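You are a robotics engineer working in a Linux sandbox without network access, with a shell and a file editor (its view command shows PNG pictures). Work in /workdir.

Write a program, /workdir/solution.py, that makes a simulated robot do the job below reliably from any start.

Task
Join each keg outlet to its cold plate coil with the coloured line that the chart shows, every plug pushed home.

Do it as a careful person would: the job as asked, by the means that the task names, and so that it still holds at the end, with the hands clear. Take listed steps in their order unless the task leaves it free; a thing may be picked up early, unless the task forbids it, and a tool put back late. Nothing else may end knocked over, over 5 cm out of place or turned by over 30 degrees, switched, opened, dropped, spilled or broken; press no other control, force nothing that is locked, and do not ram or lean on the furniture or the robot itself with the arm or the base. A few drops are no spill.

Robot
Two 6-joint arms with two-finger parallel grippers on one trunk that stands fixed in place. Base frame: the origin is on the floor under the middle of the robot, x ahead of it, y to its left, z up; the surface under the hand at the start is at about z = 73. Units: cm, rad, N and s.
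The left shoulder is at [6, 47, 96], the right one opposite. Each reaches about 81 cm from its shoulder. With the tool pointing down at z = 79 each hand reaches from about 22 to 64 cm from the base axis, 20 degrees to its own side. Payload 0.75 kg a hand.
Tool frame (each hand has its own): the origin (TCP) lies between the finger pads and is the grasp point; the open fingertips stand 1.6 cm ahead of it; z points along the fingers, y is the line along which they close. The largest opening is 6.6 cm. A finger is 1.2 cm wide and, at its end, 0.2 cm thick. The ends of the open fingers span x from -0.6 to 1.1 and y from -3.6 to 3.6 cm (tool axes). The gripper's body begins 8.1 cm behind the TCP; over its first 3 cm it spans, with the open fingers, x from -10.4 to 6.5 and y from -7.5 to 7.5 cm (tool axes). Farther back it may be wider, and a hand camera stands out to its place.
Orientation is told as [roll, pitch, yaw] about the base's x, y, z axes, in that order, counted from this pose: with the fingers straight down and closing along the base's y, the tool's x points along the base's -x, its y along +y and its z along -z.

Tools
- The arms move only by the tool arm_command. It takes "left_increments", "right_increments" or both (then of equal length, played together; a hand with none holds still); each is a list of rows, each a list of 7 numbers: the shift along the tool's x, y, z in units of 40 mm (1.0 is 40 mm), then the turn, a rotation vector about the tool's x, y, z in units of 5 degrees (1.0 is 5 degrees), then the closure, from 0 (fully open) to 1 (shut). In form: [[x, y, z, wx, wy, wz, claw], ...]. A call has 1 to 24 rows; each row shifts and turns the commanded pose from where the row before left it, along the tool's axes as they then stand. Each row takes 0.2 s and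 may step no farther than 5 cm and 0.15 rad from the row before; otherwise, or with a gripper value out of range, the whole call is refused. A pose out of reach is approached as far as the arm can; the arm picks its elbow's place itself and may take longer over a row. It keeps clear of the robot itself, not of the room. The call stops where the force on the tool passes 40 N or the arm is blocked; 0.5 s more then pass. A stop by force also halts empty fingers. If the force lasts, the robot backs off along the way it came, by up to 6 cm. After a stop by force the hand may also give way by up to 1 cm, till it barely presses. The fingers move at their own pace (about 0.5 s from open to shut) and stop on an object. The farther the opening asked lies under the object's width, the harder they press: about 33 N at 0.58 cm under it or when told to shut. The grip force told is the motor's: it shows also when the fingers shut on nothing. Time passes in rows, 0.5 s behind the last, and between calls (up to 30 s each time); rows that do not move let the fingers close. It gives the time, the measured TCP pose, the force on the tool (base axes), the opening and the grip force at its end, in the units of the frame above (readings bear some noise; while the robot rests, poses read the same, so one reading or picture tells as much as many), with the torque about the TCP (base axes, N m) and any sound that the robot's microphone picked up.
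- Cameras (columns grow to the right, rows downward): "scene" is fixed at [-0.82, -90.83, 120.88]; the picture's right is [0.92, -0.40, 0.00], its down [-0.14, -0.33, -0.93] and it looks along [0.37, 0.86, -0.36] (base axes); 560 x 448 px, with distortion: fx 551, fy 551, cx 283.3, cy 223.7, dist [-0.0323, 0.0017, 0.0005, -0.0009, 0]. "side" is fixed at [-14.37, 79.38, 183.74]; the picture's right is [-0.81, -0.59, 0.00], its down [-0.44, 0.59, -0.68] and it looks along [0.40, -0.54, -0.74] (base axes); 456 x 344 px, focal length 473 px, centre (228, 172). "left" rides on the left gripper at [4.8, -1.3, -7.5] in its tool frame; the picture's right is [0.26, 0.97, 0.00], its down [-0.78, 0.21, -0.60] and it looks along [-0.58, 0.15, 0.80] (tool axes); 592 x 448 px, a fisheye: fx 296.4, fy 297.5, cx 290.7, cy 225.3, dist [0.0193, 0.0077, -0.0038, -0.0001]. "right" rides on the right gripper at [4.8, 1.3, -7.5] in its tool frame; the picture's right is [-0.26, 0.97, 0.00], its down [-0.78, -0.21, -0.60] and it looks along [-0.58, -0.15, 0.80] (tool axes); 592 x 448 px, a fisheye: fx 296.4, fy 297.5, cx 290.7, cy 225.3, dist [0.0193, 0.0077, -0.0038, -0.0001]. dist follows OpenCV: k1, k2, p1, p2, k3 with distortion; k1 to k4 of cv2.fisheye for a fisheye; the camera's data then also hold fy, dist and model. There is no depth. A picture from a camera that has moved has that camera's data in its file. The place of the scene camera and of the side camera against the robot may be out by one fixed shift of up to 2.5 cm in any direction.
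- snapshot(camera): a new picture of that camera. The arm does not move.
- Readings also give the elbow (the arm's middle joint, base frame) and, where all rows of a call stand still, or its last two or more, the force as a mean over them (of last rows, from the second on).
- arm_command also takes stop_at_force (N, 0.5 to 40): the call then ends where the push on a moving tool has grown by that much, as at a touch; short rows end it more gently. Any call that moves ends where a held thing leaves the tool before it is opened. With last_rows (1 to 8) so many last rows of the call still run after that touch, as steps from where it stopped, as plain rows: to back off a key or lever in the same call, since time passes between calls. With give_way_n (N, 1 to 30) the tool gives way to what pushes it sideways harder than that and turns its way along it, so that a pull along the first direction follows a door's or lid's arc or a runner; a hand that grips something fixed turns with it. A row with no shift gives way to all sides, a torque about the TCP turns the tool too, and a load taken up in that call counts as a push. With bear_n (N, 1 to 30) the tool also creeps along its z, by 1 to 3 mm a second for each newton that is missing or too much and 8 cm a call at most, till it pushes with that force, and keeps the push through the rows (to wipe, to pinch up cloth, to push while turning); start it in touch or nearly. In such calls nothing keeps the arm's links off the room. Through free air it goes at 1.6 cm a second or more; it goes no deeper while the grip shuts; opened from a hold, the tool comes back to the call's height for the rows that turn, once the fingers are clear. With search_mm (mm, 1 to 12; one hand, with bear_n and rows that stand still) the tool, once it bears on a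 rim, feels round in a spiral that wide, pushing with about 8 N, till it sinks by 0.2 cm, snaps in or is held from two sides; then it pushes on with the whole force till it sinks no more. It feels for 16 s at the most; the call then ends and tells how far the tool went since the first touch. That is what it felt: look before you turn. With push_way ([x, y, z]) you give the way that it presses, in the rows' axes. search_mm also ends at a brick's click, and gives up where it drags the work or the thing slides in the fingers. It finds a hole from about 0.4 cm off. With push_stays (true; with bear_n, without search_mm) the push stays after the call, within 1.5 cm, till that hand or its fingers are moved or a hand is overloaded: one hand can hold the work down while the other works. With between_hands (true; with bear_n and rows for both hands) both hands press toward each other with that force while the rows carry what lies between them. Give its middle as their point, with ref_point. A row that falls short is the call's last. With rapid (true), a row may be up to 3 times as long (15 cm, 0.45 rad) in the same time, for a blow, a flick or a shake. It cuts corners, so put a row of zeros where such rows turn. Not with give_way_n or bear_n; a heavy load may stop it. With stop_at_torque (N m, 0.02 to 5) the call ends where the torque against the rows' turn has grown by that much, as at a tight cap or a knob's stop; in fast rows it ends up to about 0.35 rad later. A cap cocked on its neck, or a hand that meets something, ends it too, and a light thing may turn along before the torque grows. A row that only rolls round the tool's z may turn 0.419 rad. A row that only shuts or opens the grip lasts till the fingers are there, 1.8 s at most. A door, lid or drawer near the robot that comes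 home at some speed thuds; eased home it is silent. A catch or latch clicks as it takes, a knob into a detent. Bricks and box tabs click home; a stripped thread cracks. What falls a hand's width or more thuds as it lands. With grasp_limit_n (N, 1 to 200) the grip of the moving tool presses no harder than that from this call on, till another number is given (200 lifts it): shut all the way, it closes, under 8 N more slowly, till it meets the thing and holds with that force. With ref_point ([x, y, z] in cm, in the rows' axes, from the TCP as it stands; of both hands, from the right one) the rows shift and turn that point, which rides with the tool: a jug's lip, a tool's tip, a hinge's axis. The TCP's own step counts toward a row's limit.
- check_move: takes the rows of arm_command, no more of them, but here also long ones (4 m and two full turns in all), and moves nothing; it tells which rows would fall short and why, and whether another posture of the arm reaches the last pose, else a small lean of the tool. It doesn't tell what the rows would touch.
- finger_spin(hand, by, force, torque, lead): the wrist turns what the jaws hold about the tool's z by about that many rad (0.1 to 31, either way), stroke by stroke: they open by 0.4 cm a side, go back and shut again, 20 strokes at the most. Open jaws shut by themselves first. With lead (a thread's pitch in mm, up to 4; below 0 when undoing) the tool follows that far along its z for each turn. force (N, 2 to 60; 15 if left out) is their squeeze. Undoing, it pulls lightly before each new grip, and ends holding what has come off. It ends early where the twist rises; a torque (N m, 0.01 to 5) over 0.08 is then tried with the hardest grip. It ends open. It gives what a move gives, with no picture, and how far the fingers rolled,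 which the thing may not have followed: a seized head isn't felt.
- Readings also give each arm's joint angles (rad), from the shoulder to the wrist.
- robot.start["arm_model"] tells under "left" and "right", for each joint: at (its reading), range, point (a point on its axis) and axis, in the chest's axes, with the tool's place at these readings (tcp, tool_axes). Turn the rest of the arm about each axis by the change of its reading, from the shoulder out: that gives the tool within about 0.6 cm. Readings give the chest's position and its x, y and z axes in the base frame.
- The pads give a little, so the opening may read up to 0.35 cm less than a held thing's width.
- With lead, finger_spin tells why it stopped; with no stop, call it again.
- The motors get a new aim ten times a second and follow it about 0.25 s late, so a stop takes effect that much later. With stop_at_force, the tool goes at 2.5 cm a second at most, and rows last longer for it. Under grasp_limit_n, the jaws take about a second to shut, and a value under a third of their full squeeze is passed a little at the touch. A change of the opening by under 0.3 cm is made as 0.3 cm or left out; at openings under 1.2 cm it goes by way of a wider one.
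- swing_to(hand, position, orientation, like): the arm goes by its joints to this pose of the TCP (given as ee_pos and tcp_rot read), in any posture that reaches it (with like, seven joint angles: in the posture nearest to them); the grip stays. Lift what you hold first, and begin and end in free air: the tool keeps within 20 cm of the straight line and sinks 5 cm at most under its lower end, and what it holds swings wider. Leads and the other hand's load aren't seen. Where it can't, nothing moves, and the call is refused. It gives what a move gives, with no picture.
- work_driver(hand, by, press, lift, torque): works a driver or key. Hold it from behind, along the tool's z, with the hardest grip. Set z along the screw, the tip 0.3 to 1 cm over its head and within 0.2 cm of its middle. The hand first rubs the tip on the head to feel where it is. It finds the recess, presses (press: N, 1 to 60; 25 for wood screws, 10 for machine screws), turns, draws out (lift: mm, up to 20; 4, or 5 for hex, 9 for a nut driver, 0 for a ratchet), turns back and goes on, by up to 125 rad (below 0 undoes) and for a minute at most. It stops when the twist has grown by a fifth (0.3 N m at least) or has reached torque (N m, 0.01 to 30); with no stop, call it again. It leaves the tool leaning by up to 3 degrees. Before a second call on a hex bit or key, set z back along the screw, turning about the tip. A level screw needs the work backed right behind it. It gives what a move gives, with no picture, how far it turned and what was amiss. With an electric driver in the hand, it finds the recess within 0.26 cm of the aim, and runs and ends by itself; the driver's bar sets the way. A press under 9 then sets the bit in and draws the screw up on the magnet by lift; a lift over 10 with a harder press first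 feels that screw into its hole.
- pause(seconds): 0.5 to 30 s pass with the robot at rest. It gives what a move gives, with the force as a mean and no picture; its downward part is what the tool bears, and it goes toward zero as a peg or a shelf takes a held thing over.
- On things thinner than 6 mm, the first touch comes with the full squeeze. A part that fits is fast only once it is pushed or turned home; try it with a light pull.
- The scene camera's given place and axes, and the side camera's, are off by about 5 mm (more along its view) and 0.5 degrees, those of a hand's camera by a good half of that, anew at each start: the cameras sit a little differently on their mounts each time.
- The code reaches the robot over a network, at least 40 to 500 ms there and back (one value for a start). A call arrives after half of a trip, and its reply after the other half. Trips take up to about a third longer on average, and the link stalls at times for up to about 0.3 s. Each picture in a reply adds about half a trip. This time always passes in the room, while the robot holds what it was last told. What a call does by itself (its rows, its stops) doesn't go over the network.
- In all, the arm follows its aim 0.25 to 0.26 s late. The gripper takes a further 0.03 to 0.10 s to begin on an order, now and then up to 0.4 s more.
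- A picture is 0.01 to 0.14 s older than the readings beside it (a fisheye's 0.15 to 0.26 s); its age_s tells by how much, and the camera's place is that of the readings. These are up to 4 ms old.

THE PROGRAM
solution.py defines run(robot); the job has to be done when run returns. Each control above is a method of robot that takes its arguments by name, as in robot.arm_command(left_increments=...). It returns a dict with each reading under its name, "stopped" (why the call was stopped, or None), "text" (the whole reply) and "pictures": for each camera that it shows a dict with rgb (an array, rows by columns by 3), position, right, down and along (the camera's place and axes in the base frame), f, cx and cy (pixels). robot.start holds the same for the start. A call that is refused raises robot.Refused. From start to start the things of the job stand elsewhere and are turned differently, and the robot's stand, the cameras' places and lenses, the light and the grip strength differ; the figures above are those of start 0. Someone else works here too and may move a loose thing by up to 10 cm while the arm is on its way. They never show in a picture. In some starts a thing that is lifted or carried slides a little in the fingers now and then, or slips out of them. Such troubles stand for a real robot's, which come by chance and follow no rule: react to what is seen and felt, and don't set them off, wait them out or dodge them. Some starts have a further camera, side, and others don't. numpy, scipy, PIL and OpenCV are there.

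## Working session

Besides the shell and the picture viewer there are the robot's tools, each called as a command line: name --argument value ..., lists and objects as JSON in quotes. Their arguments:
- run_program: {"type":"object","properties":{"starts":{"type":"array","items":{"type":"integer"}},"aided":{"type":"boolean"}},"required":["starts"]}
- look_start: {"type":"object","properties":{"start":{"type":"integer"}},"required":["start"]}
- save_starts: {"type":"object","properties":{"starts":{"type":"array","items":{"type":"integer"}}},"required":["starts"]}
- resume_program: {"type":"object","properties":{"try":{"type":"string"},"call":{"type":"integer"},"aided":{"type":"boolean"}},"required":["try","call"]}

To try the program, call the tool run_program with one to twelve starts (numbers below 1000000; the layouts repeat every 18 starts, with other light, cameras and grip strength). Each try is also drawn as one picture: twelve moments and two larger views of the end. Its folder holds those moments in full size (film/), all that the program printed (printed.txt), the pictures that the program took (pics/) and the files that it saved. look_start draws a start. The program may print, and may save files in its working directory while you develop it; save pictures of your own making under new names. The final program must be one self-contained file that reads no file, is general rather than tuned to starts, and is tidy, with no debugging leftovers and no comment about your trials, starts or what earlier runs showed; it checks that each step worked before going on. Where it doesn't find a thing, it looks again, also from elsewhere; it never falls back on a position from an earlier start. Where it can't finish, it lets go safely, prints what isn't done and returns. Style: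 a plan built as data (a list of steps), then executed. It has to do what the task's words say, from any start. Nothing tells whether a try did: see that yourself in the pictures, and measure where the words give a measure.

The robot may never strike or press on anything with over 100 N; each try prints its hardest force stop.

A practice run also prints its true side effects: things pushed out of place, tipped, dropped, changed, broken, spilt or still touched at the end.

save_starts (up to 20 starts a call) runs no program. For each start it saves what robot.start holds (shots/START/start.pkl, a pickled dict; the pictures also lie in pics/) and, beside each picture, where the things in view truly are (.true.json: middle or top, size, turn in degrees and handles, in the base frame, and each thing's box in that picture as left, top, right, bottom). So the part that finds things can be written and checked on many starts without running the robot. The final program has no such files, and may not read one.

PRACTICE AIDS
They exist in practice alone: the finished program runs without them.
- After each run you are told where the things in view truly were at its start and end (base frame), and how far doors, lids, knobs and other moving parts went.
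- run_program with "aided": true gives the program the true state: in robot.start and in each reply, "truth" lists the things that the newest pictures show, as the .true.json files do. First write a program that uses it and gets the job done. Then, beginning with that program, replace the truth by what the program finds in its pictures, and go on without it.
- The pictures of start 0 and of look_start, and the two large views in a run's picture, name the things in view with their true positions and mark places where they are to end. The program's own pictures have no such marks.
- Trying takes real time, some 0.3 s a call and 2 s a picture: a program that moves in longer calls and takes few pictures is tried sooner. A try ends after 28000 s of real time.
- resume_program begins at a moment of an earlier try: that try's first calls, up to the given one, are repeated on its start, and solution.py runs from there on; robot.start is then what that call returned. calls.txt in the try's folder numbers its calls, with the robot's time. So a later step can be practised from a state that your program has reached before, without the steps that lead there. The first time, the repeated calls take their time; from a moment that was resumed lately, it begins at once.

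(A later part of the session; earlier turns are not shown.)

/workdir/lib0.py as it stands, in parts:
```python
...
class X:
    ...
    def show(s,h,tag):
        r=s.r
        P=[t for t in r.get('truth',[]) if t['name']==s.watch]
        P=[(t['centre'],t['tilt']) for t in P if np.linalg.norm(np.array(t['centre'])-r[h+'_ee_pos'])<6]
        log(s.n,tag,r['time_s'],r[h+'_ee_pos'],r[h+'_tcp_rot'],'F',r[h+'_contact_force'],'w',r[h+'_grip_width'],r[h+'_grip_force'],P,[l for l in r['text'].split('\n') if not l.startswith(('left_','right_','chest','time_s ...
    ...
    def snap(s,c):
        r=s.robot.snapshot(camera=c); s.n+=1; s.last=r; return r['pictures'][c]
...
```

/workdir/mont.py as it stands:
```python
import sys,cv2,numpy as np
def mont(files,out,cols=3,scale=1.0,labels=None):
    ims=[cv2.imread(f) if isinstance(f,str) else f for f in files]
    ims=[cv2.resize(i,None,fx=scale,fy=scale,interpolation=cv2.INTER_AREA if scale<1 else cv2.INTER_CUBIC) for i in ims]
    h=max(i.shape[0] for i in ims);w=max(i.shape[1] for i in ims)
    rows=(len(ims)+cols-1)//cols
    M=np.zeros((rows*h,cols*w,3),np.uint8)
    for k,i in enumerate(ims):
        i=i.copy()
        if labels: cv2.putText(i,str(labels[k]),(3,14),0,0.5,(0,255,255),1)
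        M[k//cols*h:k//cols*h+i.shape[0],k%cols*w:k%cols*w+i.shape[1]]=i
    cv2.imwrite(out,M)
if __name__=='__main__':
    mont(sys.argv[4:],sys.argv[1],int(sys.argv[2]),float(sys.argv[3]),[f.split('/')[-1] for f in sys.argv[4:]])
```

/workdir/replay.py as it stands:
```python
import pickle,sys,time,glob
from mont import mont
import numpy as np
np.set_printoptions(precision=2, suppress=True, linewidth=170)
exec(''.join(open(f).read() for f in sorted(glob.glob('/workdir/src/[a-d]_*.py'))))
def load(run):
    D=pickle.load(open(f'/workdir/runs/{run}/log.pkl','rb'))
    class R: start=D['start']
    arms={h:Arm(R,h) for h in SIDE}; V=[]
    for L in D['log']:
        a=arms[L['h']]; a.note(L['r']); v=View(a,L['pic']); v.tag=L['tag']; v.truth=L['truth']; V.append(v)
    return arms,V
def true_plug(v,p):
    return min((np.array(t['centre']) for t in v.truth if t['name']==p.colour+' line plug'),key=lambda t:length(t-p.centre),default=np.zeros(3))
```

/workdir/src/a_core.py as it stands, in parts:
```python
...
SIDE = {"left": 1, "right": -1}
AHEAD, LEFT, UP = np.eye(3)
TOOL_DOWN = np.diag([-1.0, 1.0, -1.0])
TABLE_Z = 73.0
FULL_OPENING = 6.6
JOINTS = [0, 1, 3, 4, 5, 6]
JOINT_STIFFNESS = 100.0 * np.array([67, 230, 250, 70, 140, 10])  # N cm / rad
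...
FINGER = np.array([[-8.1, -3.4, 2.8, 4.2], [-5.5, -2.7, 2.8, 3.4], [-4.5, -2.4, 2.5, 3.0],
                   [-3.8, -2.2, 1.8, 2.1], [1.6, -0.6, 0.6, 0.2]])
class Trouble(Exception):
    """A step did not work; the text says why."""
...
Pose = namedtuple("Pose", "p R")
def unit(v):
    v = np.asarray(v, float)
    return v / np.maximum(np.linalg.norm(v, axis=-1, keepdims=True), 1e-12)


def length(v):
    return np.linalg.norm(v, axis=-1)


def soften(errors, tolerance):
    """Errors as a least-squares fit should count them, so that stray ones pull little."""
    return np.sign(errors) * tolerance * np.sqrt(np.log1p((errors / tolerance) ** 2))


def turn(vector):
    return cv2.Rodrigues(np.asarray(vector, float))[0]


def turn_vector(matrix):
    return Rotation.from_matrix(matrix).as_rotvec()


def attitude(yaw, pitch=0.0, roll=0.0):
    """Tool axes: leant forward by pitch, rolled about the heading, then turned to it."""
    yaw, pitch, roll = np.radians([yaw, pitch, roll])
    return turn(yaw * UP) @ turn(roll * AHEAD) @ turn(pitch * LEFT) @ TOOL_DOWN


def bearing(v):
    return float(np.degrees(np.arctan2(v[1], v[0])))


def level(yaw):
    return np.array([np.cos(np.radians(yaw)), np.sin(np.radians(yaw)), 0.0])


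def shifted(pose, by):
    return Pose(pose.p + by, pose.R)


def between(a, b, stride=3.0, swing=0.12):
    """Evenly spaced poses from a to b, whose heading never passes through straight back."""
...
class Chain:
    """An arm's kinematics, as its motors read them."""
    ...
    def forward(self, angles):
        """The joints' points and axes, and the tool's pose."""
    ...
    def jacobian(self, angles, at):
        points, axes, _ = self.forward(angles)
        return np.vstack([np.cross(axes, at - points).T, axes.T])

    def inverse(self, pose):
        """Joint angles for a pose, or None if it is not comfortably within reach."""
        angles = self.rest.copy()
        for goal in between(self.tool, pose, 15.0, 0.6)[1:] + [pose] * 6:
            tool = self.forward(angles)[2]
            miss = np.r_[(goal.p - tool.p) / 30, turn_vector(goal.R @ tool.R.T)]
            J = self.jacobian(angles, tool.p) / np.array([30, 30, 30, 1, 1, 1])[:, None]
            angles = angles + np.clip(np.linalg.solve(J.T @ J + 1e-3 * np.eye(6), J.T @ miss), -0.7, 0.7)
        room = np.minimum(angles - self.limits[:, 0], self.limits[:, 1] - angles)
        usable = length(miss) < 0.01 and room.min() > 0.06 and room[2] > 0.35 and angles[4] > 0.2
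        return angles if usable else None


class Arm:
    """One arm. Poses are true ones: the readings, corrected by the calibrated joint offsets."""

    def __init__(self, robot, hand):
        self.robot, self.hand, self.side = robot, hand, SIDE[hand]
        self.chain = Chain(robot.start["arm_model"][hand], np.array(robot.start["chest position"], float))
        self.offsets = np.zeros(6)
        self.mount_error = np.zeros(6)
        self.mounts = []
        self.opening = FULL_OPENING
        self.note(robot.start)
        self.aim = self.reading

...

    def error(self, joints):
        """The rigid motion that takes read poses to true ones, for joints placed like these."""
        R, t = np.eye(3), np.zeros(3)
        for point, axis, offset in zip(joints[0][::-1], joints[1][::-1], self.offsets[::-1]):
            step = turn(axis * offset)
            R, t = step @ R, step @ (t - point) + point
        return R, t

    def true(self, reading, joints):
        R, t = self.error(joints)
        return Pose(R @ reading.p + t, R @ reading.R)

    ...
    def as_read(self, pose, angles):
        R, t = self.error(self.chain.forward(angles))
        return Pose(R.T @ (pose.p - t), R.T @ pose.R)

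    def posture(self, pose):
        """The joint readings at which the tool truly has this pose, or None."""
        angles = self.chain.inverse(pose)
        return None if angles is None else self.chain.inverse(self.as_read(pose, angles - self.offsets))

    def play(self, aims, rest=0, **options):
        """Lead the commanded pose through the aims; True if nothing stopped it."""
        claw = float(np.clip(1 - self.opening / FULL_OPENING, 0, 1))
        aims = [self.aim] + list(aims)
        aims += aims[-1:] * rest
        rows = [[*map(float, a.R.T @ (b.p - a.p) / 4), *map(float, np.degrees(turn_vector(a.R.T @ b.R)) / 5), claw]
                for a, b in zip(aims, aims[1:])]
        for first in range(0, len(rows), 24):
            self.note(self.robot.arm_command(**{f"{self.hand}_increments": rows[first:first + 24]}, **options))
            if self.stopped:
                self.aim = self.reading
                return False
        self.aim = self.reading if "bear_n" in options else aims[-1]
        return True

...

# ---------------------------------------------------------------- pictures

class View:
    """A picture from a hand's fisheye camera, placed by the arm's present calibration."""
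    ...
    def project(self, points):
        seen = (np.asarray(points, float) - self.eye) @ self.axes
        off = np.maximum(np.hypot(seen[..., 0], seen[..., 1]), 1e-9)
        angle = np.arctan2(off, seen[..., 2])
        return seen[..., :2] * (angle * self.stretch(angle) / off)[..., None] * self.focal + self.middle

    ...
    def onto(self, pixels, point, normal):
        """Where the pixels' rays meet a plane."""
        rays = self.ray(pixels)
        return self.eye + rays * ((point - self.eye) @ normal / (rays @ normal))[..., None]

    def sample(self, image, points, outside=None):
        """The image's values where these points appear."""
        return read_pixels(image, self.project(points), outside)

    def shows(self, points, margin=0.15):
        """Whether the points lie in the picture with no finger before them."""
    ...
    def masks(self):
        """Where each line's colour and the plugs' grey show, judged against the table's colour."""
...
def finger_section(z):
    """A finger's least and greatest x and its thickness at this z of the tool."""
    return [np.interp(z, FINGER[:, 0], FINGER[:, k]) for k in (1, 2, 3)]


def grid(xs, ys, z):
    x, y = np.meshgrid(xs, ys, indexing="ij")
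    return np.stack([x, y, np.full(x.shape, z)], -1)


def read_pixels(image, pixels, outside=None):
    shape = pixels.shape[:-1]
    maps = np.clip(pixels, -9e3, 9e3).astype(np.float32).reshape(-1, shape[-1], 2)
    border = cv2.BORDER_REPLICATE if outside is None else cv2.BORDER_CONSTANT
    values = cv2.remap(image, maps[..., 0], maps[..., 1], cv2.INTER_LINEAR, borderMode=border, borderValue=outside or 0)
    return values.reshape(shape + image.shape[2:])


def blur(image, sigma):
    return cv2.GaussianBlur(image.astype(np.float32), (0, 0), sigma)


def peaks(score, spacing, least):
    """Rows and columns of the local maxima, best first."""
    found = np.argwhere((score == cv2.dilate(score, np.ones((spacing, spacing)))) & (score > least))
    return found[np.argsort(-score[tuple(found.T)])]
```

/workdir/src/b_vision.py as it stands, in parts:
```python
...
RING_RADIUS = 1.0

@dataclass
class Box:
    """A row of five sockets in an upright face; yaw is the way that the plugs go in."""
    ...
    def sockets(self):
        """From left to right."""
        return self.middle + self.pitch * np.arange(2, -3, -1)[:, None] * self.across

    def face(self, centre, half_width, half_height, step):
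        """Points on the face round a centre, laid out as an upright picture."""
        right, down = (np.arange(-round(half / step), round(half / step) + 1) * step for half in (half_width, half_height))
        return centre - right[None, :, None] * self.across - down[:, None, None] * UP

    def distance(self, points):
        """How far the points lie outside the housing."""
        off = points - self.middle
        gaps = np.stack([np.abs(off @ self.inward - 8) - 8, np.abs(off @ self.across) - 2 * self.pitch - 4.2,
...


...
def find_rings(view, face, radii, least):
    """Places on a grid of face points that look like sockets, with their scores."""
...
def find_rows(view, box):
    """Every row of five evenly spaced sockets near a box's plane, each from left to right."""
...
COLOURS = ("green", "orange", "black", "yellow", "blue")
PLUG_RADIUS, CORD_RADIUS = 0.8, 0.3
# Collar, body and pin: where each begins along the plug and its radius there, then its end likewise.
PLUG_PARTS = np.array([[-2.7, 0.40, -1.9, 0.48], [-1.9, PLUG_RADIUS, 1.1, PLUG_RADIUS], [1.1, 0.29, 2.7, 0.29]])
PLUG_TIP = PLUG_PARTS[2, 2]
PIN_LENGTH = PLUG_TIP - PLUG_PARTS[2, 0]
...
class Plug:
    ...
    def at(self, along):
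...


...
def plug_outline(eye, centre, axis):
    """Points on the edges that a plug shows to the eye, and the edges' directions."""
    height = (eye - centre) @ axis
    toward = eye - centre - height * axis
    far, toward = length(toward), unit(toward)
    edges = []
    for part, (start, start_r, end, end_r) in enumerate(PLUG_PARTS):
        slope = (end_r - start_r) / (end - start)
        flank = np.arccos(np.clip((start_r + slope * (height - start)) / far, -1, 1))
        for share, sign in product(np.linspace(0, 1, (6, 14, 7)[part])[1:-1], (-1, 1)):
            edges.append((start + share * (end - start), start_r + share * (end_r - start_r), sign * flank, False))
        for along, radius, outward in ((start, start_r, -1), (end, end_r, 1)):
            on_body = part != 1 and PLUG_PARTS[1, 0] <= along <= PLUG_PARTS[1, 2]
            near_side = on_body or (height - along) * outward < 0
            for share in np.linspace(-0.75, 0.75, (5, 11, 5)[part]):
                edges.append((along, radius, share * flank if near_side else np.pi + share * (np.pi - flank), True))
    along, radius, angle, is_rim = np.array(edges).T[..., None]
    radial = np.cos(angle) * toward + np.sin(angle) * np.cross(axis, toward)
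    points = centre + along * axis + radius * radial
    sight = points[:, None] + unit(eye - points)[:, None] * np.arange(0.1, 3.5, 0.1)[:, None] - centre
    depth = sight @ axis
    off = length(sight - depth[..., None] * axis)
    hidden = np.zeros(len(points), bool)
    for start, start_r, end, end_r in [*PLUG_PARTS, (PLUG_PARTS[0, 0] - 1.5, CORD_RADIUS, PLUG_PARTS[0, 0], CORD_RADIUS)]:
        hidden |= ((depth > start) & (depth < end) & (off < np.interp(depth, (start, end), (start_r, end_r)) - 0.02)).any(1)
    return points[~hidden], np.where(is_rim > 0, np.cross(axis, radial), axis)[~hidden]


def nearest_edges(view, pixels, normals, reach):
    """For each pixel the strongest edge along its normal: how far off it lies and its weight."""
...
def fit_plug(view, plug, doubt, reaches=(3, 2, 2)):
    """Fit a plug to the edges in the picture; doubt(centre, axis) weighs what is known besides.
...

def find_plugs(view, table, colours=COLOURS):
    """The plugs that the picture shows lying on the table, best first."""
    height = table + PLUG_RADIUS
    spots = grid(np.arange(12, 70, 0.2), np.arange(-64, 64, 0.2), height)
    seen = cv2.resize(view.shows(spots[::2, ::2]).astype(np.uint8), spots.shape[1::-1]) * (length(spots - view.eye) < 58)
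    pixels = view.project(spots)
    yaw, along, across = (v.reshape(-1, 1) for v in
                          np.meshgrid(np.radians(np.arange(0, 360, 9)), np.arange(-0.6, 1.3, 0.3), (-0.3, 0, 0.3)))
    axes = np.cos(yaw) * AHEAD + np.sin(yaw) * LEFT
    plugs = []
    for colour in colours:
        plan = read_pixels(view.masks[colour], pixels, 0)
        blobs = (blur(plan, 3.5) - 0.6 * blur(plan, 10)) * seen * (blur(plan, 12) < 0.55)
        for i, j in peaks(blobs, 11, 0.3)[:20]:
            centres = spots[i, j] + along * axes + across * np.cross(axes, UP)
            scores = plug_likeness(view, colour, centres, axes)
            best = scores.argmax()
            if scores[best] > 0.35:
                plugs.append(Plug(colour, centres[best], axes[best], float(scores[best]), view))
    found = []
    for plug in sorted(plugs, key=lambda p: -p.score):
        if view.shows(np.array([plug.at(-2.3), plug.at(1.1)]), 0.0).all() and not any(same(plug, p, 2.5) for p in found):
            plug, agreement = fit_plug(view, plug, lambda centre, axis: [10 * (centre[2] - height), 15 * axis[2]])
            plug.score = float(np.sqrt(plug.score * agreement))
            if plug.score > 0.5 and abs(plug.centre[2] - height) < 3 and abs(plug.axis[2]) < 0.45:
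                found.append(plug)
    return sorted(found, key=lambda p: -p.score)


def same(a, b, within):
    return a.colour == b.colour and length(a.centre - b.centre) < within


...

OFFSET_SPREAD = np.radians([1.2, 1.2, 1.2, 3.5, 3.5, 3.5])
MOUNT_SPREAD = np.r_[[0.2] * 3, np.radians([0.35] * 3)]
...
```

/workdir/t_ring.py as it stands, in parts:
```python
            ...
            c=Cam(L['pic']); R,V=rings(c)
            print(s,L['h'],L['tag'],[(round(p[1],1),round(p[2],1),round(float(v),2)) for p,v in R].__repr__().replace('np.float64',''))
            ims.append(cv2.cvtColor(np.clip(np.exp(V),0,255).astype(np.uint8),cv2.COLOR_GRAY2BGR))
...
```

```bash
cd /workdir; python - <<'EOF'
s=open('src/b_vision.py').read()
a=s.index('OFFSET_SPREAD =')
s=s[:a]+'''OFFSET_SPREAD = np.radians([1.0, 0.7, 0.7, 3.0, 1.5, 3.0])
MOUNT_SPREAD = np.r_[[0.25] * 3, np.radians([0.3] * 3)]
TABLE_SPREAD = 0.3


def calibrate(arms, boxes, rings, plugs):
    """Adjust the joint offsets, the cameras' mounts and the boxes till all pictures agree.

    rings lists sightings as (view, box, socket number, pixel); plugs holds for each plug
    its sightings as (view, pixel). Returns the table's height and the typical miss in pixels."""
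    views = {sight[0] for sight in rings} | {view for sights in plugs for view, _ in sights}
    unknown = 12 * len(arms) + 1

    def misses(x):
        for arm, own in zip(arms, x[1:unknown].reshape(-1, 2, 6)):
            arm.offsets, arm.mount_error = own[0] * OFFSET_SPREAD, own[1] * MOUNT_SPREAD
        for box, own in zip(boxes, x[unknown:].reshape(-1, 5)):
            box.middle, box.yaw, box.pitch = own[:3].copy(), own[3], own[4]
        for view in views:
            view.place()
        errors = [view.project(box.sockets[number]) - pixel for view, box, number, pixel in rings]
        for sights in plugs:
            places = np.array([view.onto(pixel, (TABLE_Z + x[0] * TABLE_SPREAD + PLUG_RADIUS) * UP, UP)
                               for view, pixel in sights])
            middle = np.average(places, 0, [length(view.eye - places[0]) ** -2 for view, _ in sights])
            errors += [0.6 * (view.project(middle) - pixel) for view, pixel in sights]
        return np.concatenate(errors)

    x = np.concatenate([[0], *(np.r_[arm.offsets / OFFSET_SPREAD, arm.mount_error / MOUNT_SPREAD] for arm in arms),
                        *(np.r_[box.middle, box.yaw, box.pitch] for box in boxes)])
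    for tolerance in (20.0, 2.0):
        x = least_squares(lambda x: np.r_[soften(misses(x) / 0.35, tolerance), x[:unknown]], x, max_nfev=8).x
    return TABLE_Z + x[0] * TABLE_SPREAD, float(np.percentile(np.abs(misses(x)), 75))


def plug_sightings(views, table, boxes):
    """The clear sightings of each plug that several pictures show."""
    groups = []
    for plug in (p for view in views for p in find_plugs(view, table, boxes) if p.score > 0.68):
        group = next((g for g in groups if same(g[0], plug, 9)), None)
        groups.append([plug]) if group is None else group.append(plug)
    return [[(p.view, p.view.project(p.centre)) for p in group] for group in groups if len(group) > 1]


def ring_sightings(views, boxes):
    """The rings that show where the boxes' sockets are expected."""
    sights = []
    for view, box in product(views, boxes):
        for place, _ in find_rings(view, box.face(box.middle, 2 * box.pitch + 3, 3, 0.07), [RING_RADIUS], 0.78):
            number = length(box.sockets - place).argmin()
            if length(box.sockets[number] - place) < 1.5:
                sights.append((view, box, number, view.project(place)))
    return sights


'''
s=s.replace("def find_plugs(view, table, colours=COLOURS):","def find_plugs(view, table, boxes, colours=COLOURS):")
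s=s.replace('''    seen = cv2.resize(view.shows(spots[::2, ::2]).astype(np.uint8), spots.shape[1::-1]) * (length(spots - view.eye) < 58)
''','''    seen = cv2.resize(in_sight(view, spots[::3, ::3], boxes).astype(np.uint8), spots.shape[1::-1])
''')
s=s.replace('''def find_plugs(''','''def in_sight(view, points, boxes):
    """Whether the picture shows these points, near enough and not behind a box."""
    seen = view.shows(points) & (length(points - view.eye) < 58)
    for box, share in product(boxes, (0, 0.08, 0.16, 0.25, 0.35)):
        seen &= box.distance(points + share * (view.eye - points)) > 0
    return seen


def find_plugs(''')
open('src/b_vision.py','w').write(s)
EOF
cat > t10.py <<'EOF'
from replay import *
REF=pickle.load(open('ref13.pkl','rb')); obs=[]
for s in (1,5,7,9,15):
    arms,V=load(f'013_start{s}')
    for h,a in arms.items(): a.offsets,a.mount_error=REF[s][h]
    for v in V:
        v.place()
        for p in find_plugs(v,73,[]):
            T=true_plug(v,p)
            if p.score>.75 and length(T-p.centre)<.6 and length(T-v.eye)<27 and abs(T[2]-73.8)<.05: obs.append(p)
print(len(obs),np.mean([(true_plug(p.view,p)-p.centre)@p.axis for p in obs]))
def keyed(p):
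    P,Dr=plug_outline(p.view.eye,p.centre,p.axis); v=p.view
    s=(P-p.centre)@p.axis; r=length(P-p.centre-s[:,None]*p.axis); er=unit(P-p.centre-s[:,None]*p.axis); rim=abs(Dr@p.axis)<.5
    uv=v.project(P); n=unit(v.project(P+.02*Dr)-uv)@[[0,1],[-1,0]]; off,w=nearest_edges(v,uv,n,2)
    for i in range(len(P)):
        if w[i]<.8: continue
        d=p.axis if rim[i] else er[i]; g=(v.project(P[i]+.01*d)-uv[i])@n[i]/.01
        if abs(g)<5: continue
        yield ('rim %.1f r%.1f %s'%(s[i],r[i],'near' if er[i]@(v.eye-P[i])>0 else 'far') if rim[i] else 'side %d'%np.digitize(s[i],[-1.9,1.1])),off[i]/g
K={}
for p in obs:
    for k,e in keyed(p): K.setdefault(k,[]).append(e)
for k in sorted(K): print(k,len(K[k]),np.percentile(K[k],[25,50,75]).round(3))
EOF
python t10.py
cat > t8.py <<'EOF'
from replay import *
REF=pickle.load(open('ref13.pkl','rb')); YC={1:-5,5:-5,7:5,9:-5,15:5}
for use in sys.argv[1:]:
  use=use.split(','); print(use)
  for s in (1,5,7,9,15):
    arms,V=load(f'013_start{s}'); t0=time.time(); V=[v for v in V if v.tag in use]
    boxes={}; rs=[]
    for v in V:
        if v.tag in('box','near'):
            r=max(find_rows(v,Box(np.array([53.,14*v.arm.side,77.]),0,5)),key=lambda r:r[2][1]*v.arm.side); b=boxes.setdefault(v.arm.hand,Box(r.mean(0),0.,5.))
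            rs+=[(v,b,i,v.project(r[i])) for i in range(5)]
    A,B=list(arms.values()),list(boxes.values())
    G=plug_sightings(V,73,B); table,typ=calibrate(A,B,rs,G)
    rs=ring_sightings(V,B); table,typ=calibrate(A,B,rs,G)
    o=''
    for h,a in arms.items():
        est=(a.offsets,a.mount_error); b=boxes[h]
        P=Pose(b.middle+[-4,0,1],attitude(b.yaw,-18,-10*a.side)); q=a.posture(P); rd=a.as_read(P,q); eye=P.p+P.R@(V[0].mount.p*[1,a.side,1]+a.mount_error[:3])
        P2=Pose(np.array([38,30*a.side,table+1.7]),attitude(90*a.side,-18)); q2=a.posture(P2); rd2=a.as_read(P2,q2)
        a.offsets,a.mount_error=REF[s][h]; T=a.true(rd,a.chain.forward(q)); T2=a.true(rd2,a.chain.forward(q2))
        eyeT=T.p+T.R@(V[0].mount.p*[1,a.side,1]+a.mount_error[:3])
        o+=f" | eye-ring {(eyeT-[53.46,YC[s]+14.5*a.side,77.5])-(eye-b.middle)} rot {np.degrees(turn_vector(T.R@attitude(0,-18,-10*a.side).T)).round(1)} mount {est[1][:3]-a.mount_error[:3]} z {T2.p[2]-74.7:.2f}"
    print(s,len(rs),len(G),round(typ,2),round(time.time()-t0),o)
EOF
python t8.py far,box,near,over far,box,near,low,side,over,lean,park
```

```text
3 -0.024693822783896535
rim -1.9 r0.5 near 15 [-0.    0.01  0.02]
rim -1.9 r0.8 far 10 [0.07 0.1  0.11]
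rim -2.7 r0.4 far 4 [0.01 0.03 0.05]
rim -2.7 r0.4 near 3 [-0.03 -0.03 -0.03]
rim 1.1 r0.8 near 23 [-0.07 -0.04 -0.02]
rim 2.7 r0.3 near 9 [-0.01  0.02  0.06]
side 0 16 [-0.03 -0.01  0.01]
side 1 70 [-0.03 -0.02 -0.01]
side 2 15 [-0.1  -0.    0.04]
['far', 'box', 'near', 'over']
1 45 8 0.13 4  | eye-ring [-0.31 -0.06  0.03] rot [ 0.3 -0.1  0.1] mount [-0.18  0.09  0.09] z -0.02 | eye-ring [ 0.06 -0.05 -0.12] rot [ 0.1 -0.2  0. ] mount [ 0.02 -0.13 -0.14] z -0.09
5 50 9 0.08 4  | eye-ring [-0.05 -0.09  0.04] rot [-0.1 -0.1 -0.1] mount [-0.1  -0.02 -0.12] z 0.18 | eye-ring [-0.19 -0.18 -0.11] rot [-0.2 -0.3 -0. ] mount [-0.  -0.1  0. ] z -0.06
7 30 8 0.13 4  | eye-ring [-0.32 -0.11  0.03] rot [ 0.2 -0.3 -0. ] mount [-0.17  0.03 -0.16] z 0.12 | eye-ring [ 0.08 -0.03  0.01] rot [-0.   0.3 -0.1] mount [-0.   -0.02  0.15] z -0.02
9 47 8 0.18 4  | eye-ring [ 0.09 -0.07  0.14] rot [0.1 0.4 0.1] mount [-0.01  0.04 -0.03] z 0.16 | eye-ring [0.16 0.14 0.14] rot [ 0.   0.6 -0. ] mount [-0.04 -0.02 -0.01] z 0.14
15 37 9 0.13 4  | eye-ring [-0.04  0.07  0.04] rot [ 0.1 -0.2 -0.2] mount [ 0.09 -0.12  0.09] z -0.09 | eye-ring [-0.29 -0.07 -0.17] rot [-0.2 -0.3  0.1] mount [-0.1  -0.12  0.16] z -0.16
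['far', 'box', 'near', 'low', 'side', 'over', 'lean', 'park']
1 73 10 0.22 8  | eye-ring [-0.37  0.05  0.06] rot [ 0.2 -0.5 -0. ] mount [-0.13  0.13 -0.01] z 0.04 | eye-ring [-0.06 -0.11 -0.14] rot [ 0.  -0.4  0.1] mount [-0.02 -0.03 -0.14] z -0.03
5 83 10 0.16 8  | eye-ring [-0.03 -0.06  0.02] rot [-0.1 -0.2 -0.2] mount [-0.02 -0.09  0.05] z 0.02 | eye-ring [-0.12 -0.22 -0.23] rot [-0.  -0.7  0. ] mount [ 0.03 -0.2  -0.09] z -0.08
7 84 10 0.22 9  | eye-ring [-0.17  0.08  0.07] rot [ 0.1  0.  -0. ] mount [-0.07  0.01 -0.14] z 0.09 | eye-ring [-0.07  0.13  0.12] rot [-0.1  0.4 -0. ] mount [-0.05 -0.03  0.07] z 0.04
9 79 9 0.22 8  | eye-ring [ 0.07 -0.04  0.08] rot [0.1 0.4 0.1] mount [0.02 0.01 0.02] z 0.05 | eye-ring [0.15 0.08 0.12] rot [ 0.   0.5 -0.1] mount [-0.02  0.03 -0.03] z 0.12
15 54 10 0.2 8  | eye-ring [-0.22 -0.11  0.09] rot [ 0.2 -0.2 -0.2] mount [-0.01 -0.05 -0.  ] z 0.02 | eye-ring [-0.15 -0.28  0.  ] rot [ 0.  -0.2  0. ] mount [ 0.02 -0.15  0.  ] z -0.10
```

```bash
cd /workdir; cat > src/c_chart.py <<'EOF'
# ---------------------------------------------------------------- chart

PRINTED = {"green": (0.25, 0.65, 0.3), "orange": (0.98, 0.55, 0.2), "black": (0.22, 0.22, 0.24),
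           "yellow": (0.98, 0.85, 0.25), "blue": (0.22, 0.42, 0.8)}
Row = namedtuple("Row", "colour keg coil")
Socket = namedtuple("Socket", "box number")


def chart_picture(view, box, table):
    """What stands behind a box, as an upright picture in which bare paper is 1 and the rest less."""
    slope = np.cos(0.35) * UP + np.sin(0.35) * box.inward
    centre = box.middle + 20 * box.inward + (table + 14 - box.middle[2]) * UP
    right, down = np.arange(-40, 40, 0.1), np.arange(-18, 18, 0.1)
    points = centre - right[None, :, None] * box.across - down[:, None, None] * slope
    seen = cv2.resize(view.shows(points[::4, ::4]).astype(np.uint8), points.shape[1::-1])
    picture = view.sample(view.rgb.astype(np.float32), points) * seen[..., None]
    paper = cv2.morphologyEx(blur(picture, 1), cv2.MORPH_CLOSE, np.ones((41, 21)))
    on_paper = paper.min(2) > 0.62 * np.percentile(paper.min(2), 98)
    return np.where(on_paper[..., None], np.minimum(picture / (paper + 1), 1), np.nan)


def find_bars(picture):
    """The chart's five coloured bars from top to bottom, as (left end, right end, colour), or None."""
    ink = (picture.min(2) < 0.62).astype(np.uint8)
    count, labels = cv2.connectedComponents(cv2.morphologyEx(ink, cv2.MORPH_OPEN, np.ones((3, 41))))
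    bars = []
    for label in range(1, count):
        ys, xs = np.nonzero(labels == label)
        if 60 < np.ptp(xs) < 260 and len(xs) < 22 * np.ptp(xs):
            line = np.polyfit(xs, ys, 1)
            bars.append((*(np.array([x, np.polyval(line, x)]) for x in (xs.min(), xs.max())), np.median(picture[ys, xs], 0)))
    for left, right, _ in bars:
        span = right[0] - left[0]
        column = sorted((b for b in bars if max(abs(b[0][0] - left[0]), abs(b[1][0] - right[0])) < 0.25 * span),
                        key=lambda b: b[0][1])
        gaps = np.diff([b[0][1] for b in column])
        if len(column) == len(COLOURS) and gaps.max() < 1.35 * gaps.min():
            return column
    return None


def cut_entry(picture, bar, down, start, end):
    """The text beside a bar, between two multiples of its length; None unless it shows whole."""
    left, right, _ = bar
    along = np.linspace(start, end, int((end - start) * length(right - left)))
    heights = np.linspace(-0.42, 0.42, int(0.84 * length(down)))
    cell = read_pixels(picture.mean(2).astype(np.float32),
                       left + along[None, :, None] * (right - left) + heights[:, None, None] * down)
    count, labels, stats, _ = cv2.connectedComponentsWithStats((~(cell > 0.62)).astype(np.uint8))
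    rim = set(labels[[0, -1]].ravel()) | set(labels[:, [0, -1]].ravel()) | set(labels[np.isnan(cell)])
    marks = [k for k in range(1, count) if k not in rim and stats[k, cv2.CC_STAT_HEIGHT] > 0.25 * len(cell)]
    if not marks:
        return None
    ys, xs = np.nonzero(np.isin(labels, marks))
    return np.nan_to_num(cell[ys.min():ys.max() + 1, xs.min():xs.max() + 1], nan=1.0)


def read_chart(view, box, table):
    """The chart's rows, each with its colour and the pictures of its two entries, or None."""
    picture = chart_picture(view, box, table)
    bars = find_bars(picture)
    if bars is None:
        return None
    down = (bars[-1][0] + bars[-1][1] - bars[0][0] - bars[0][1]) / 8
    _, colours = linear_sum_assignment([[length(bar[2] - PRINTED[c]) for c in COLOURS] for bar in bars])
    rows = [Row(COLOURS[k], cut_entry(picture, bar, down, -1.0, -0.02), cut_entry(picture, bar, down, 1.02, 1.6))
            for k, bar in zip(colours, bars)]
    return None if any(row.keg is None or row.coil is None for row in rows) else rows


def label_likeness(entries, views, box):
    """How much each of the chart's entries looks like the label above each socket."""
    step, table = 0.07, np.zeros((5, 5))
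    for number, socket in enumerate(box.sockets):
        face = box.face(socket + 2.7 * UP, 0.62 * box.pitch, 1.9, step)
        labels = [view.sample(view.brightness, face) for view in views if view.shows(face[::6, ::6], 0.0).mean() > 0.9]
        labels = [label - blur(label, 14) for label in labels]
        for (k, entry), label in product(enumerate(entries), labels):
            scores = [0.0]
            for height, squeeze in product(np.geomspace(0.8, 2.6, 13) / step, np.arange(0.7, 1.35, 0.1)):
                size = round(height * squeeze * entry.shape[1] / entry.shape[0]), round(height)
                pattern = np.pad(cv2.resize(entry, size, interpolation=cv2.INTER_AREA), 4, constant_values=1)
                if all(np.less(pattern.shape, label.shape)):
                    scores.append(cv2.matchTemplate(label, pattern, cv2.TM_CCOEFF_NORMED).max())
            table[k, number] += max(scores) / len(labels)
    return table


def assign(likeness):
    """The best socket for each entry, the mean likeness, and the lead over the next best way."""
    entries, numbers = linear_sum_assignment(likeness, maximize=True)
    own = likeness[entries, numbers]
    swapped = likeness[:, numbers] + likeness[:, numbers].T - own - own[:, None]
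    return numbers, own.mean(), -swapped[~np.eye(5, dtype=bool)].max()


def wiring(rows, views, boxes):
    """For each colour its keg outlet and its coil, by the labels; None if they don't match clearly."""
    ways = []
    for order in (boxes, boxes[::-1]):
        matches = [assign(label_likeness([row[column] for row in rows], views, box))
                   for column, box in zip((1, 2), order)]
        ways.append((min(m[1] for m in matches), min(m[2] for m in matches), order, matches))
    likeness, lead, order, matches = max(ways, key=lambda way: way[0])
    if likeness < 0.6 or lead < 0.08:
        return None
    return {row.colour: [Socket(box, int(m[0][k])) for box, m in zip(order, matches)] for k, row in enumerate(rows)}


EOF
cat > t11.py <<'EOF'
from replay import *
REF=pickle.load(open('ref13.pkl','rb')); YC={1:-5,5:-5,7:5,9:-5,15:5}; ims=[]
for s in YC:
    arms,V=load(f'013_start{s}')
    for h,a in arms.items(): a.offsets,a.mount_error=REF[s][h]
    for v in V: v.place()
    B=[Box(np.array([53.46,YC[s]+d,77.5]),0,5) for d in(14.5,-14.5)]
    for v in V[:2]:
        t=time.time(); pic=chart_picture(v,B[0],73); ims.append((np.nan_to_num(pic)[...,::-1]*255).astype(np.uint8)[:,100:600]); bars=find_bars(pic); rows=read_chart(v,B[0],73)
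        print(s,v.tag,bars and np.array([b[2] for b in bars]).round(2).tolist(),rows and [r.colour for r in rows])
        if rows:
            W=[u for u in V if u.tag in('box','near')]
            for c,b in ((1,0),(2,1),(1,1),(2,0)): print('   ',assign(label_likeness([r[c] for r in rows],W,B[b])))
            print(time.time()-t)
mont(ims,'v/a.png',4,.8)
EOF
python t11.py | sed 's/np.float64//g; s/0000[0-9]*//g; s/9999[0-9]*//g' | cut -c1-220
```

```text
1 far [[0.36, 0.66, 0.41], [0.94, 0.62, 0.31], [0.28, 0.28, 0.28], [0.99, 0.92, 0.37], [0.34, 0.47, 0.85]] None
1 box None None
5 far [[0.28, 0.62, 0.37], [0.92, 0.57, 0.25], [0.21, 0.23, 0.23], [0.98, 0.91, 0.31], [0.25, 0.43, 0.77]] None
5 box [[0.27, 0.63, 0.36], [0.93, 0.57, 0.23], [0.21, 0.21, 0.23], [0.99, 0.91, 0.28], [0.25, 0.43, 0.81]] None
7 far [[0.36, 0.66, 0.41], [0.94, 0.62, 0.34], [0.3, 0.3, 0.3], [0.99, 0.92, 0.38], [0.34, 0.47, 0.86]] ['green', 'orange', 'black', 'yellow', 'blue']
    (array([0, 1, 2, 3, 4]), (0.8822016090154647), (0.2891954630613327))
    (array([1, 0, 3, 2, 4]), (0.9120875030755997), (0.28902240097522736))
    (array([0, 2, 4, 3, 1]), (0.4029922217130661), (0.0032726749777793884))
    (array([1, 0, 4, 3, 2]), (0.7424907892942428), (0.03436100482940674))
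3.3906197547912598
7 box [[0.34, 0.66, 0.40], [0.94, 0.61, 0.3], [0.28, 0.27, 0.28], [0.99, 0.92, 0.34], [0.31, 0.46, 0.82]] None
9 far [[0.37, 0.6, 0.41], [0.95, 0.64, 0.36], [0.3, 0.28, 0.28], [0.98, 0.93, 0.40], [0.33, 0.47, 0.81]] None
9 box [[0.4, 0.75, 0.43], [0.97, 0.6, 0.36], [0.31, 0.28, 0.28], [0.99, 0.97, 0.37], [0.31, 0.46, 0.83]] None
15 far [[0.31, 0.64, 0.37], [0.93, 0.6, 0.27], [0.23, 0.23, 0.25], [0.99, 0.92, 0.31], [0.28, 0.46, 0.81]] None
15 box None None
```

View /workdir/v/a.png

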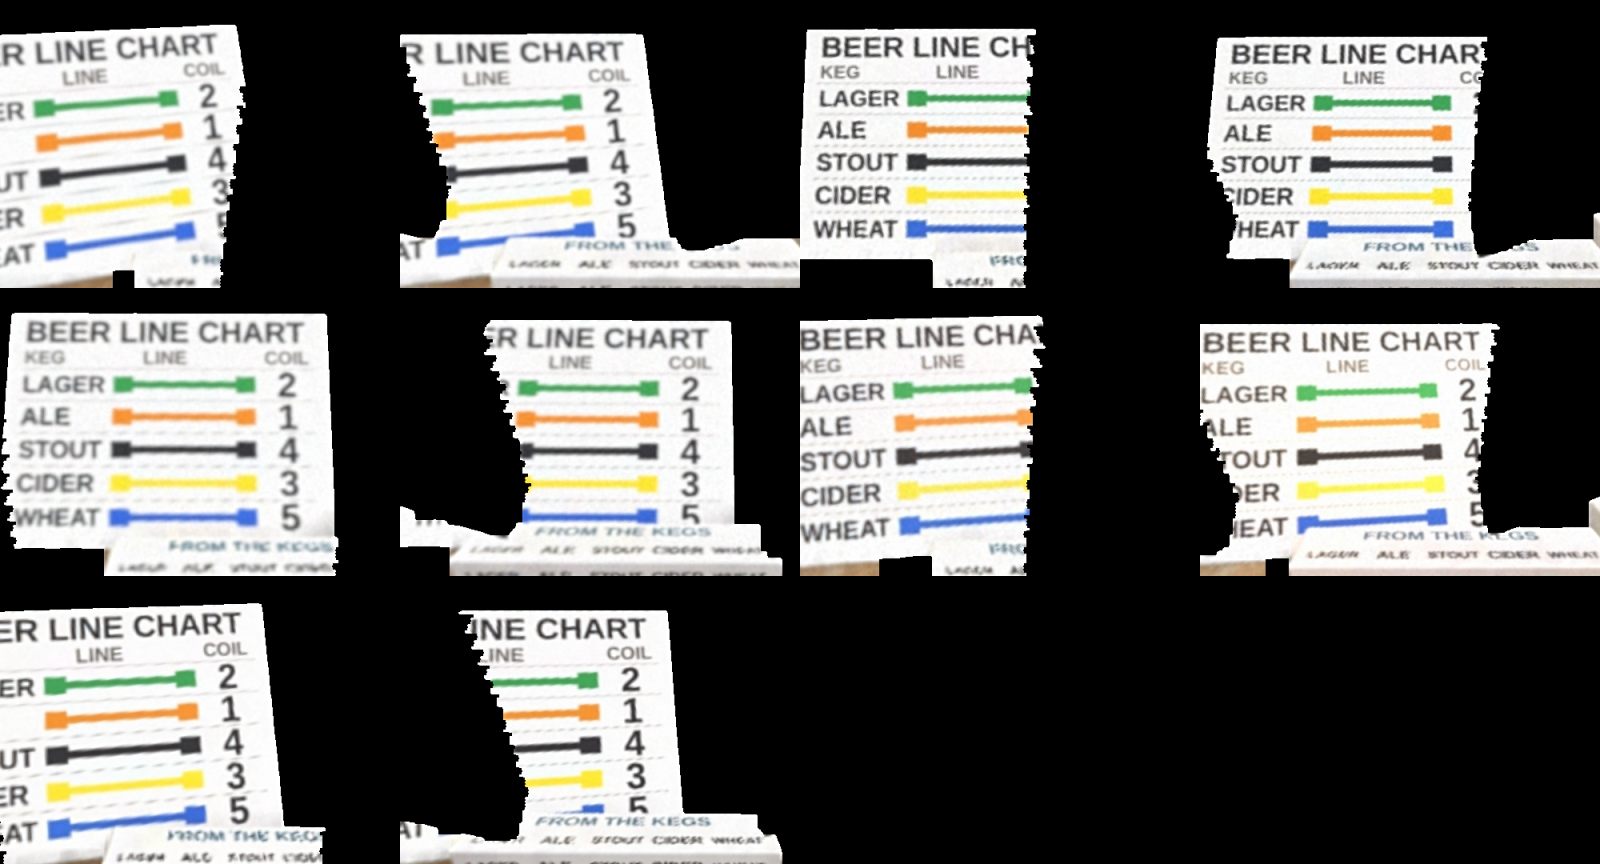

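```bash
cd /workdir; python - <<'EOF'
s=open('src/a_core.py').read()
a=s.index('    def inverse(self, pose):'); b=s.index('class Arm:')
s=s[:a]+'''    def inverse(self, pose):
        """Joint angles for a pose, or None if it is out of reach."""
        angles = self.rest.copy()
        for goal in between(self.tool, pose, 15.0, 0.6)[1:] + [pose] * 6:
            tool = self.forward(angles)[2]
            miss = np.r_[(goal.p - tool.p) / 30, turn_vector(goal.R @ tool.R.T)]
            J = self.jacobian(angles, tool.p) / np.array([30, 30, 30, 1, 1, 1])[:, None]
            angles = angles + np.clip(np.linalg.solve(J.T @ J + 1e-3 * np.eye(6), J.T @ miss), -0.7, 0.7)
        return angles if length(miss) < 0.02 and self.room(angles).min() > 0 else None

    def room(self, angles):
        return np.minimum(angles - self.limits[:, 0], self.limits[:, 1] - angles)


'''+s[b:]
a=s.index('    def __init__(self, robot, hand):'); b=s.index('    def error(self, joints):')
s=s[:a]+'''    def __init__(self, robot, hand, sounds):
        self.robot, self.hand, self.side, self.sounds = robot, hand, SIDE[hand], sounds
        self.chain = Chain(robot.start["arm_model"][hand], np.array(robot.start["chest position"], float))
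        self.offsets = np.zeros(6)
        self.mount_error = np.zeros(6)
        self.mounts = []
        self.opening = FULL_OPENING
        self.note(robot.start)

    def note(self, reply):
        def value(name):
            return np.array(reply[f"{self.hand}_{name}"], float)

        self.reading = Pose(value("ee_pos"), Rotation.from_euler("xyz", value("tcp_rot")).as_matrix() @ TOOL_DOWN)
        self.angles = value("joint angles")[JOINTS]
        self.width = float(value("grip_width"))
        self.force = value("mean force" if f"{self.hand}_mean force" in reply else "contact_force")
        self.stopped = reply.get("stopped")
        self.listen(reply)

    def listen(self, reply):
        self.sounds += [line for line in (reply.get("text") or "").splitlines() if line.startswith("heard")]

'''+s[b:]
a=s.index('    def play(self'); b=s.index('# ---------------------------------------------------------------- pictures')
s=s[:a]+'''    def reaches(self, pose, elbow=0.35):
        """Whether the pose is reached with the elbow and wrist still bent and no joint near its stop."""
        angles = self.posture(pose)
        return angles is not None and self.chain.room(angles).min() > 0.07 and angles[2] > elbow and angles[4] > 0.2

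    def play(self, path, rest=0, **options):
        """Step along a path of read poses, then rest for some rows; True if nothing stopped it."""
        claw = float(np.clip(1 - self.opening / FULL_OPENING, 0, 1))
        rows = [[*map(float, a.R.T @ (b.p - a.p) / 4), *map(float, np.degrees(turn_vector(a.R.T @ b.R)) / 5), claw]
                for a, b in zip(path, path[1:])] + [[0.0] * 6 + [claw]] * rest
        for first in range(0, len(rows), 24):
            self.note(self.robot.arm_command(**{f"{self.hand}_increments": rows[first:first + 24]}, **options))
            if self.stopped:
                return False
        return True

    def move(self, *poses, stride=3.0, rest=0, **options):
        """Go through the poses in straight lines, counted from where the tool has really got to."""
        path = [self.reading]
        for pose in poses:
            angles = self.posture(pose)
            if angles is None:
                raise Trouble(f"{np.round(pose.p)} is out of the {self.hand} arm's reach")
            path += between(path[-1], self.as_read(pose, angles), stride)[1:]
        return self.play(path, rest, **options)

    def grip(self, opening):
        self.opening = opening
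        self.play([], rest=3)

    def press(self, forces, at, travel=0.0):
        """Have the held tool press harder at a point by each of these forces in turn.

        The joints are springs, so the aim has to go aslant for the force to be straight."""
        levers = self.chain.jacobian(self.angles, at)[:3].T
        motion = self.chain.jacobian(self.angles, self.reading.p)
        path = [self.reading]
        for force in forces:
            step = motion @ (levers @ force / JOINT_STIFFNESS)
            path += between(path[-1], Pose(path[-1].p + step[:3] + travel, turn(step[3:]) @ path[-1].R), 0.5, 0.03)[1:]
        return self.play(path, rest=2)

    def look(self):
        reply = self.robot.snapshot(camera=self.hand)
        self.listen(reply)
        return View(self, reply["pictures"][self.hand])


'''+s[b:]
open('src/a_core.py','w').write(s)

s=open('src/b_vision.py').read()
s=s.replace("@dataclass\nclass Box:","@dataclass(eq=False)\nclass Box:").replace("@dataclass\nclass Plug:","@dataclass(eq=False)\nclass Plug:")
s=s.replace('''            for share in np.linspace(-0.75, 0.75, (5, 11, 5)[part]):
''','''            if part == 1:
                along, radius = along - outward * BODY_BEVEL, radius - BODY_BEVEL
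            for share in np.linspace(-0.75, 0.75, (5, 11, 5)[part]):
''')
s=s.replace("[-1.9, PLUG_RADIUS, 1.1, PLUG_RADIUS]","[-1.9, 0.785, 1.1, 0.785]").replace("PLUG_TIP = ","BODY_BEVEL = 0.035\nPLUG_TIP = ")
s=s.replace('''(off < np.interp(depth, (start, end), (start_r, end_r)) - 0.02)).any(1)''','''(off < np.interp(depth, (start, end), (start_r, end_r)) - 0.06)).any(1)''')
s=s.replace('''            plug, agreement = fit_plug(view, plug, lambda centre, axis: [10 * (centre[2] - height), 15 * axis[2]])
''','''            firm = length(plug.centre - view.eye) ** 2 / 100
            plug, agreement = fit_plug(view, plug, lambda centre, axis: [firm * (centre[2] - height), 3 * firm * axis[2]])
''')
s=s.replace('''def same(a, b, within):''','''def edge_support(view, plug, shifts, turns):
    """How well the plug's outline lies on edges after each shift and turn (0 to 1)."""
    points, directions = plug_outline(view.eye, plug.centre, plug.axis)
    seen = view.shows(points, -0.08)
    points = plug.centre + shifts[:, None] + (points[seen] - plug.centre) @ turns.transpose(0, 2, 1)
    pixels = view.project(points)
    normals = unit(view.project(points + 0.02 * directions[seen] @ turns.transpose(0, 2, 1)) - pixels) @ [[0, 1], [-1, 0]]
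    slope = length(read_pixels(view.contrast, pixels + 2 * normals) - read_pixels(view.contrast, pixels - 2 * normals))
    rims = np.abs(directions[seen] @ plug.axis) < 0.5
    return np.average(np.tanh(slope / 25), 1, 1 + rims)


def find_held(view, plug):
    """A plug between the fingers, where it may have slid or tipped; with the fit's agreement."""
    across = view.tool.R[:, 1]
    upward = np.cross(plug.axis, across)
    slips = np.array(list(product(np.arange(-1.3, 1.31, 0.1), np.arange(-0.75, 0.76, 0.15), np.arange(-0.48, 0.49, 0.08))))
    shifts = slips[:, :2] @ [plug.axis, upward]
    turns = Rotation.from_rotvec(slips[:, 2:] * across).as_matrix()
    support = edge_support(view, plug, shifts, turns) - 0.03 * length(slips / [1.0, 0.5, 0.3])

    def doubt(centre, axis):
        return [4 * (centre - view.tool.p) @ across, 40 * axis @ across, *(0.5 * (centre - plug.centre)), *(2 * (axis - plug.axis))]

    guesses = [plug] + [Plug(plug.colour, plug.centre + shifts[k], turns[k] @ plug.axis) for k in np.argsort(-support)[:3]]
    return max((fit_plug(view, guess, doubt, (5, 3, 2)) for guess in guesses), key=lambda fit: fit[1])


def find_seated(view, colour, socket, inward):
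    """How far a plug in a socket stands short of home, or None if none of this colour is there."""
    home = Plug(colour, socket - PLUG_PARTS[1, 2] * inward, inward)
    gaps = np.arange(-0.4, PIN_LENGTH, 0.05)
    centres = home.centre - gaps[:, None] * inward
    support = edge_support(view, home, centres - home.centre, np.tile(np.eye(3), (len(gaps), 1, 1)))
    best = support.argmax()
    body = centres[best] + np.arange(-1.4, 0.8, 0.2)[:, None] * inward + 0.5 * unit(view.eye - centres[best])
    if view.sample(view.masks[colour], body[None], 0).mean() < 0.4 or support[best] < 0.45:
        return None
    return float(gaps[best])


def same(a, b, within):''')
open('src/b_vision.py','w').write(s)
EOF
cat > src/d_grasp.py <<'EOF'
# ---------------------------------------------------------------- grasps

LEAN = -18.0  # the hand leans back so that its fingers clear the box's top edge
GRIP_AT = -0.55  # the pads' middle, along the plug
GRIP_DEPTH = 0.7  # from the plug's axis to the fingertips
HOVER = 7.0

# A direct grasp suits the socket; any other serves only to lay the plug down in a better place.
Grasp = namedtuple("Grasp", "cost arm pose approach opening plug on_cord direct")


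def hand_points(opening):
    """Points on the fingers, the gripper's body and the camera, in the tool's frame."""
    points = []
    for z in np.arange(FINGER[-1, 0], FINGER[0, 0], -0.6):
        front, back, thick = finger_section(z)
        points += product(np.linspace(front, back, 4), np.outer((-1, 1), (opening / 2, opening / 2 + thick)).ravel(), [z])
    points += product((-3.5, 0, 3), np.linspace(-1, 1, 7) * (opening / 2 + 4.2), (-8.1, -11, -14))
    points += product((-10.4, -7, 4.5, 6.5), (-3, 0, 3), (-7.5, -11))
    return np.array(points)


def grasp_pose(point, R, opening, table):
    """The pose with the pads round a point, the fingertips as deep as the table lets them go."""
    corners = np.array(list(product((-0.6, 0.6), np.array([-1, 1]) * (opening / 2 + 0.2), [FINGER[-1, 0]])))
    return Pose(point - R[:, 2] * (point[2] + (corners @ R.T)[:, 2].min() - table) / R[2, 2], R)


def holding(point, R):
    """The pose that holds a plug by this point in free air."""
    return Pose(point - (FINGER[-1, 0] - GRIP_DEPTH) * R[:, 2], R)


def elbow_room(view, colour, point, axis, table):
    """How far to either side of a point on a line the fingers can land clear of other lines."""
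    across = np.arange(-2.4, 2.41, 0.1)
    spots = point + np.arange(-1.1, 1.2, 0.2)[:, None, None] * axis + across[:, None] * unit(np.cross(axis, UP))
    spots[..., 2] = table + 0.45
    taken = sum(view.sample(view.masks[other], spots, 0) for other in COLOURS if other != colour) > 0.6
    return float(np.min(np.abs(across[(taken & view.shows(spots)).sum(0) > 1]), initial=2.5))


def cord_spots(view, colour, table, boxes):
    """Points along the middle of a cord as it lies on the table, each with its direction."""
    spots = grid(np.arange(18, 60, 0.15), np.arange(-56, 56, 0.15), table + CORD_RADIUS)
    plan = view.sample(view.masks[colour], spots, 0)
    ridge = blur(plan, 1.5) - 2 * blur(plan, 9)
    found = []
    for i, j in peaks(ridge, 3, 0.15):
        if any(length(spots[i, j] - point) < 1.5 for point, _ in found) or min(i, j) < 10:
            continue
        cells = np.argwhere(plan[i - 10:i + 11, j - 10:j + 11] > 0.5)
        if len(cells) > 40:
            spread, ways = np.linalg.eigh(np.cov(cells.T))
            middle = spots[i, j] + 0.15 * np.r_[(cells.mean(0) - 10) @ ways[:, 0] * ways[:, 0], 0]
            if spread[0] < 4 and spread[1] > 25:
                found.append((middle, np.r_[ways[:, 1], 0]))
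    return [spot for spot in found if in_sight(view, spot[0], boxes)]


def free_space(views, table, boxes, colour):
    """A map of the table: a function that tells how far points lie from the other lines."""
    corner, step = np.array([16.0, -56.0]), 0.4
    spots = grid(corner[0] + step * np.arange(110), corner[1] + step * np.arange(280), table + CORD_RADIUS)
    seen, taken = np.zeros(spots.shape[:2], bool), np.zeros(spots.shape[:2], bool)
    for view in views:
        shown = in_sight(view, spots, boxes)
        seen |= shown
        taken |= shown & (sum(view.sample(view.masks[other], spots, 0) for other in COLOURS if other != colour) > 0.5)
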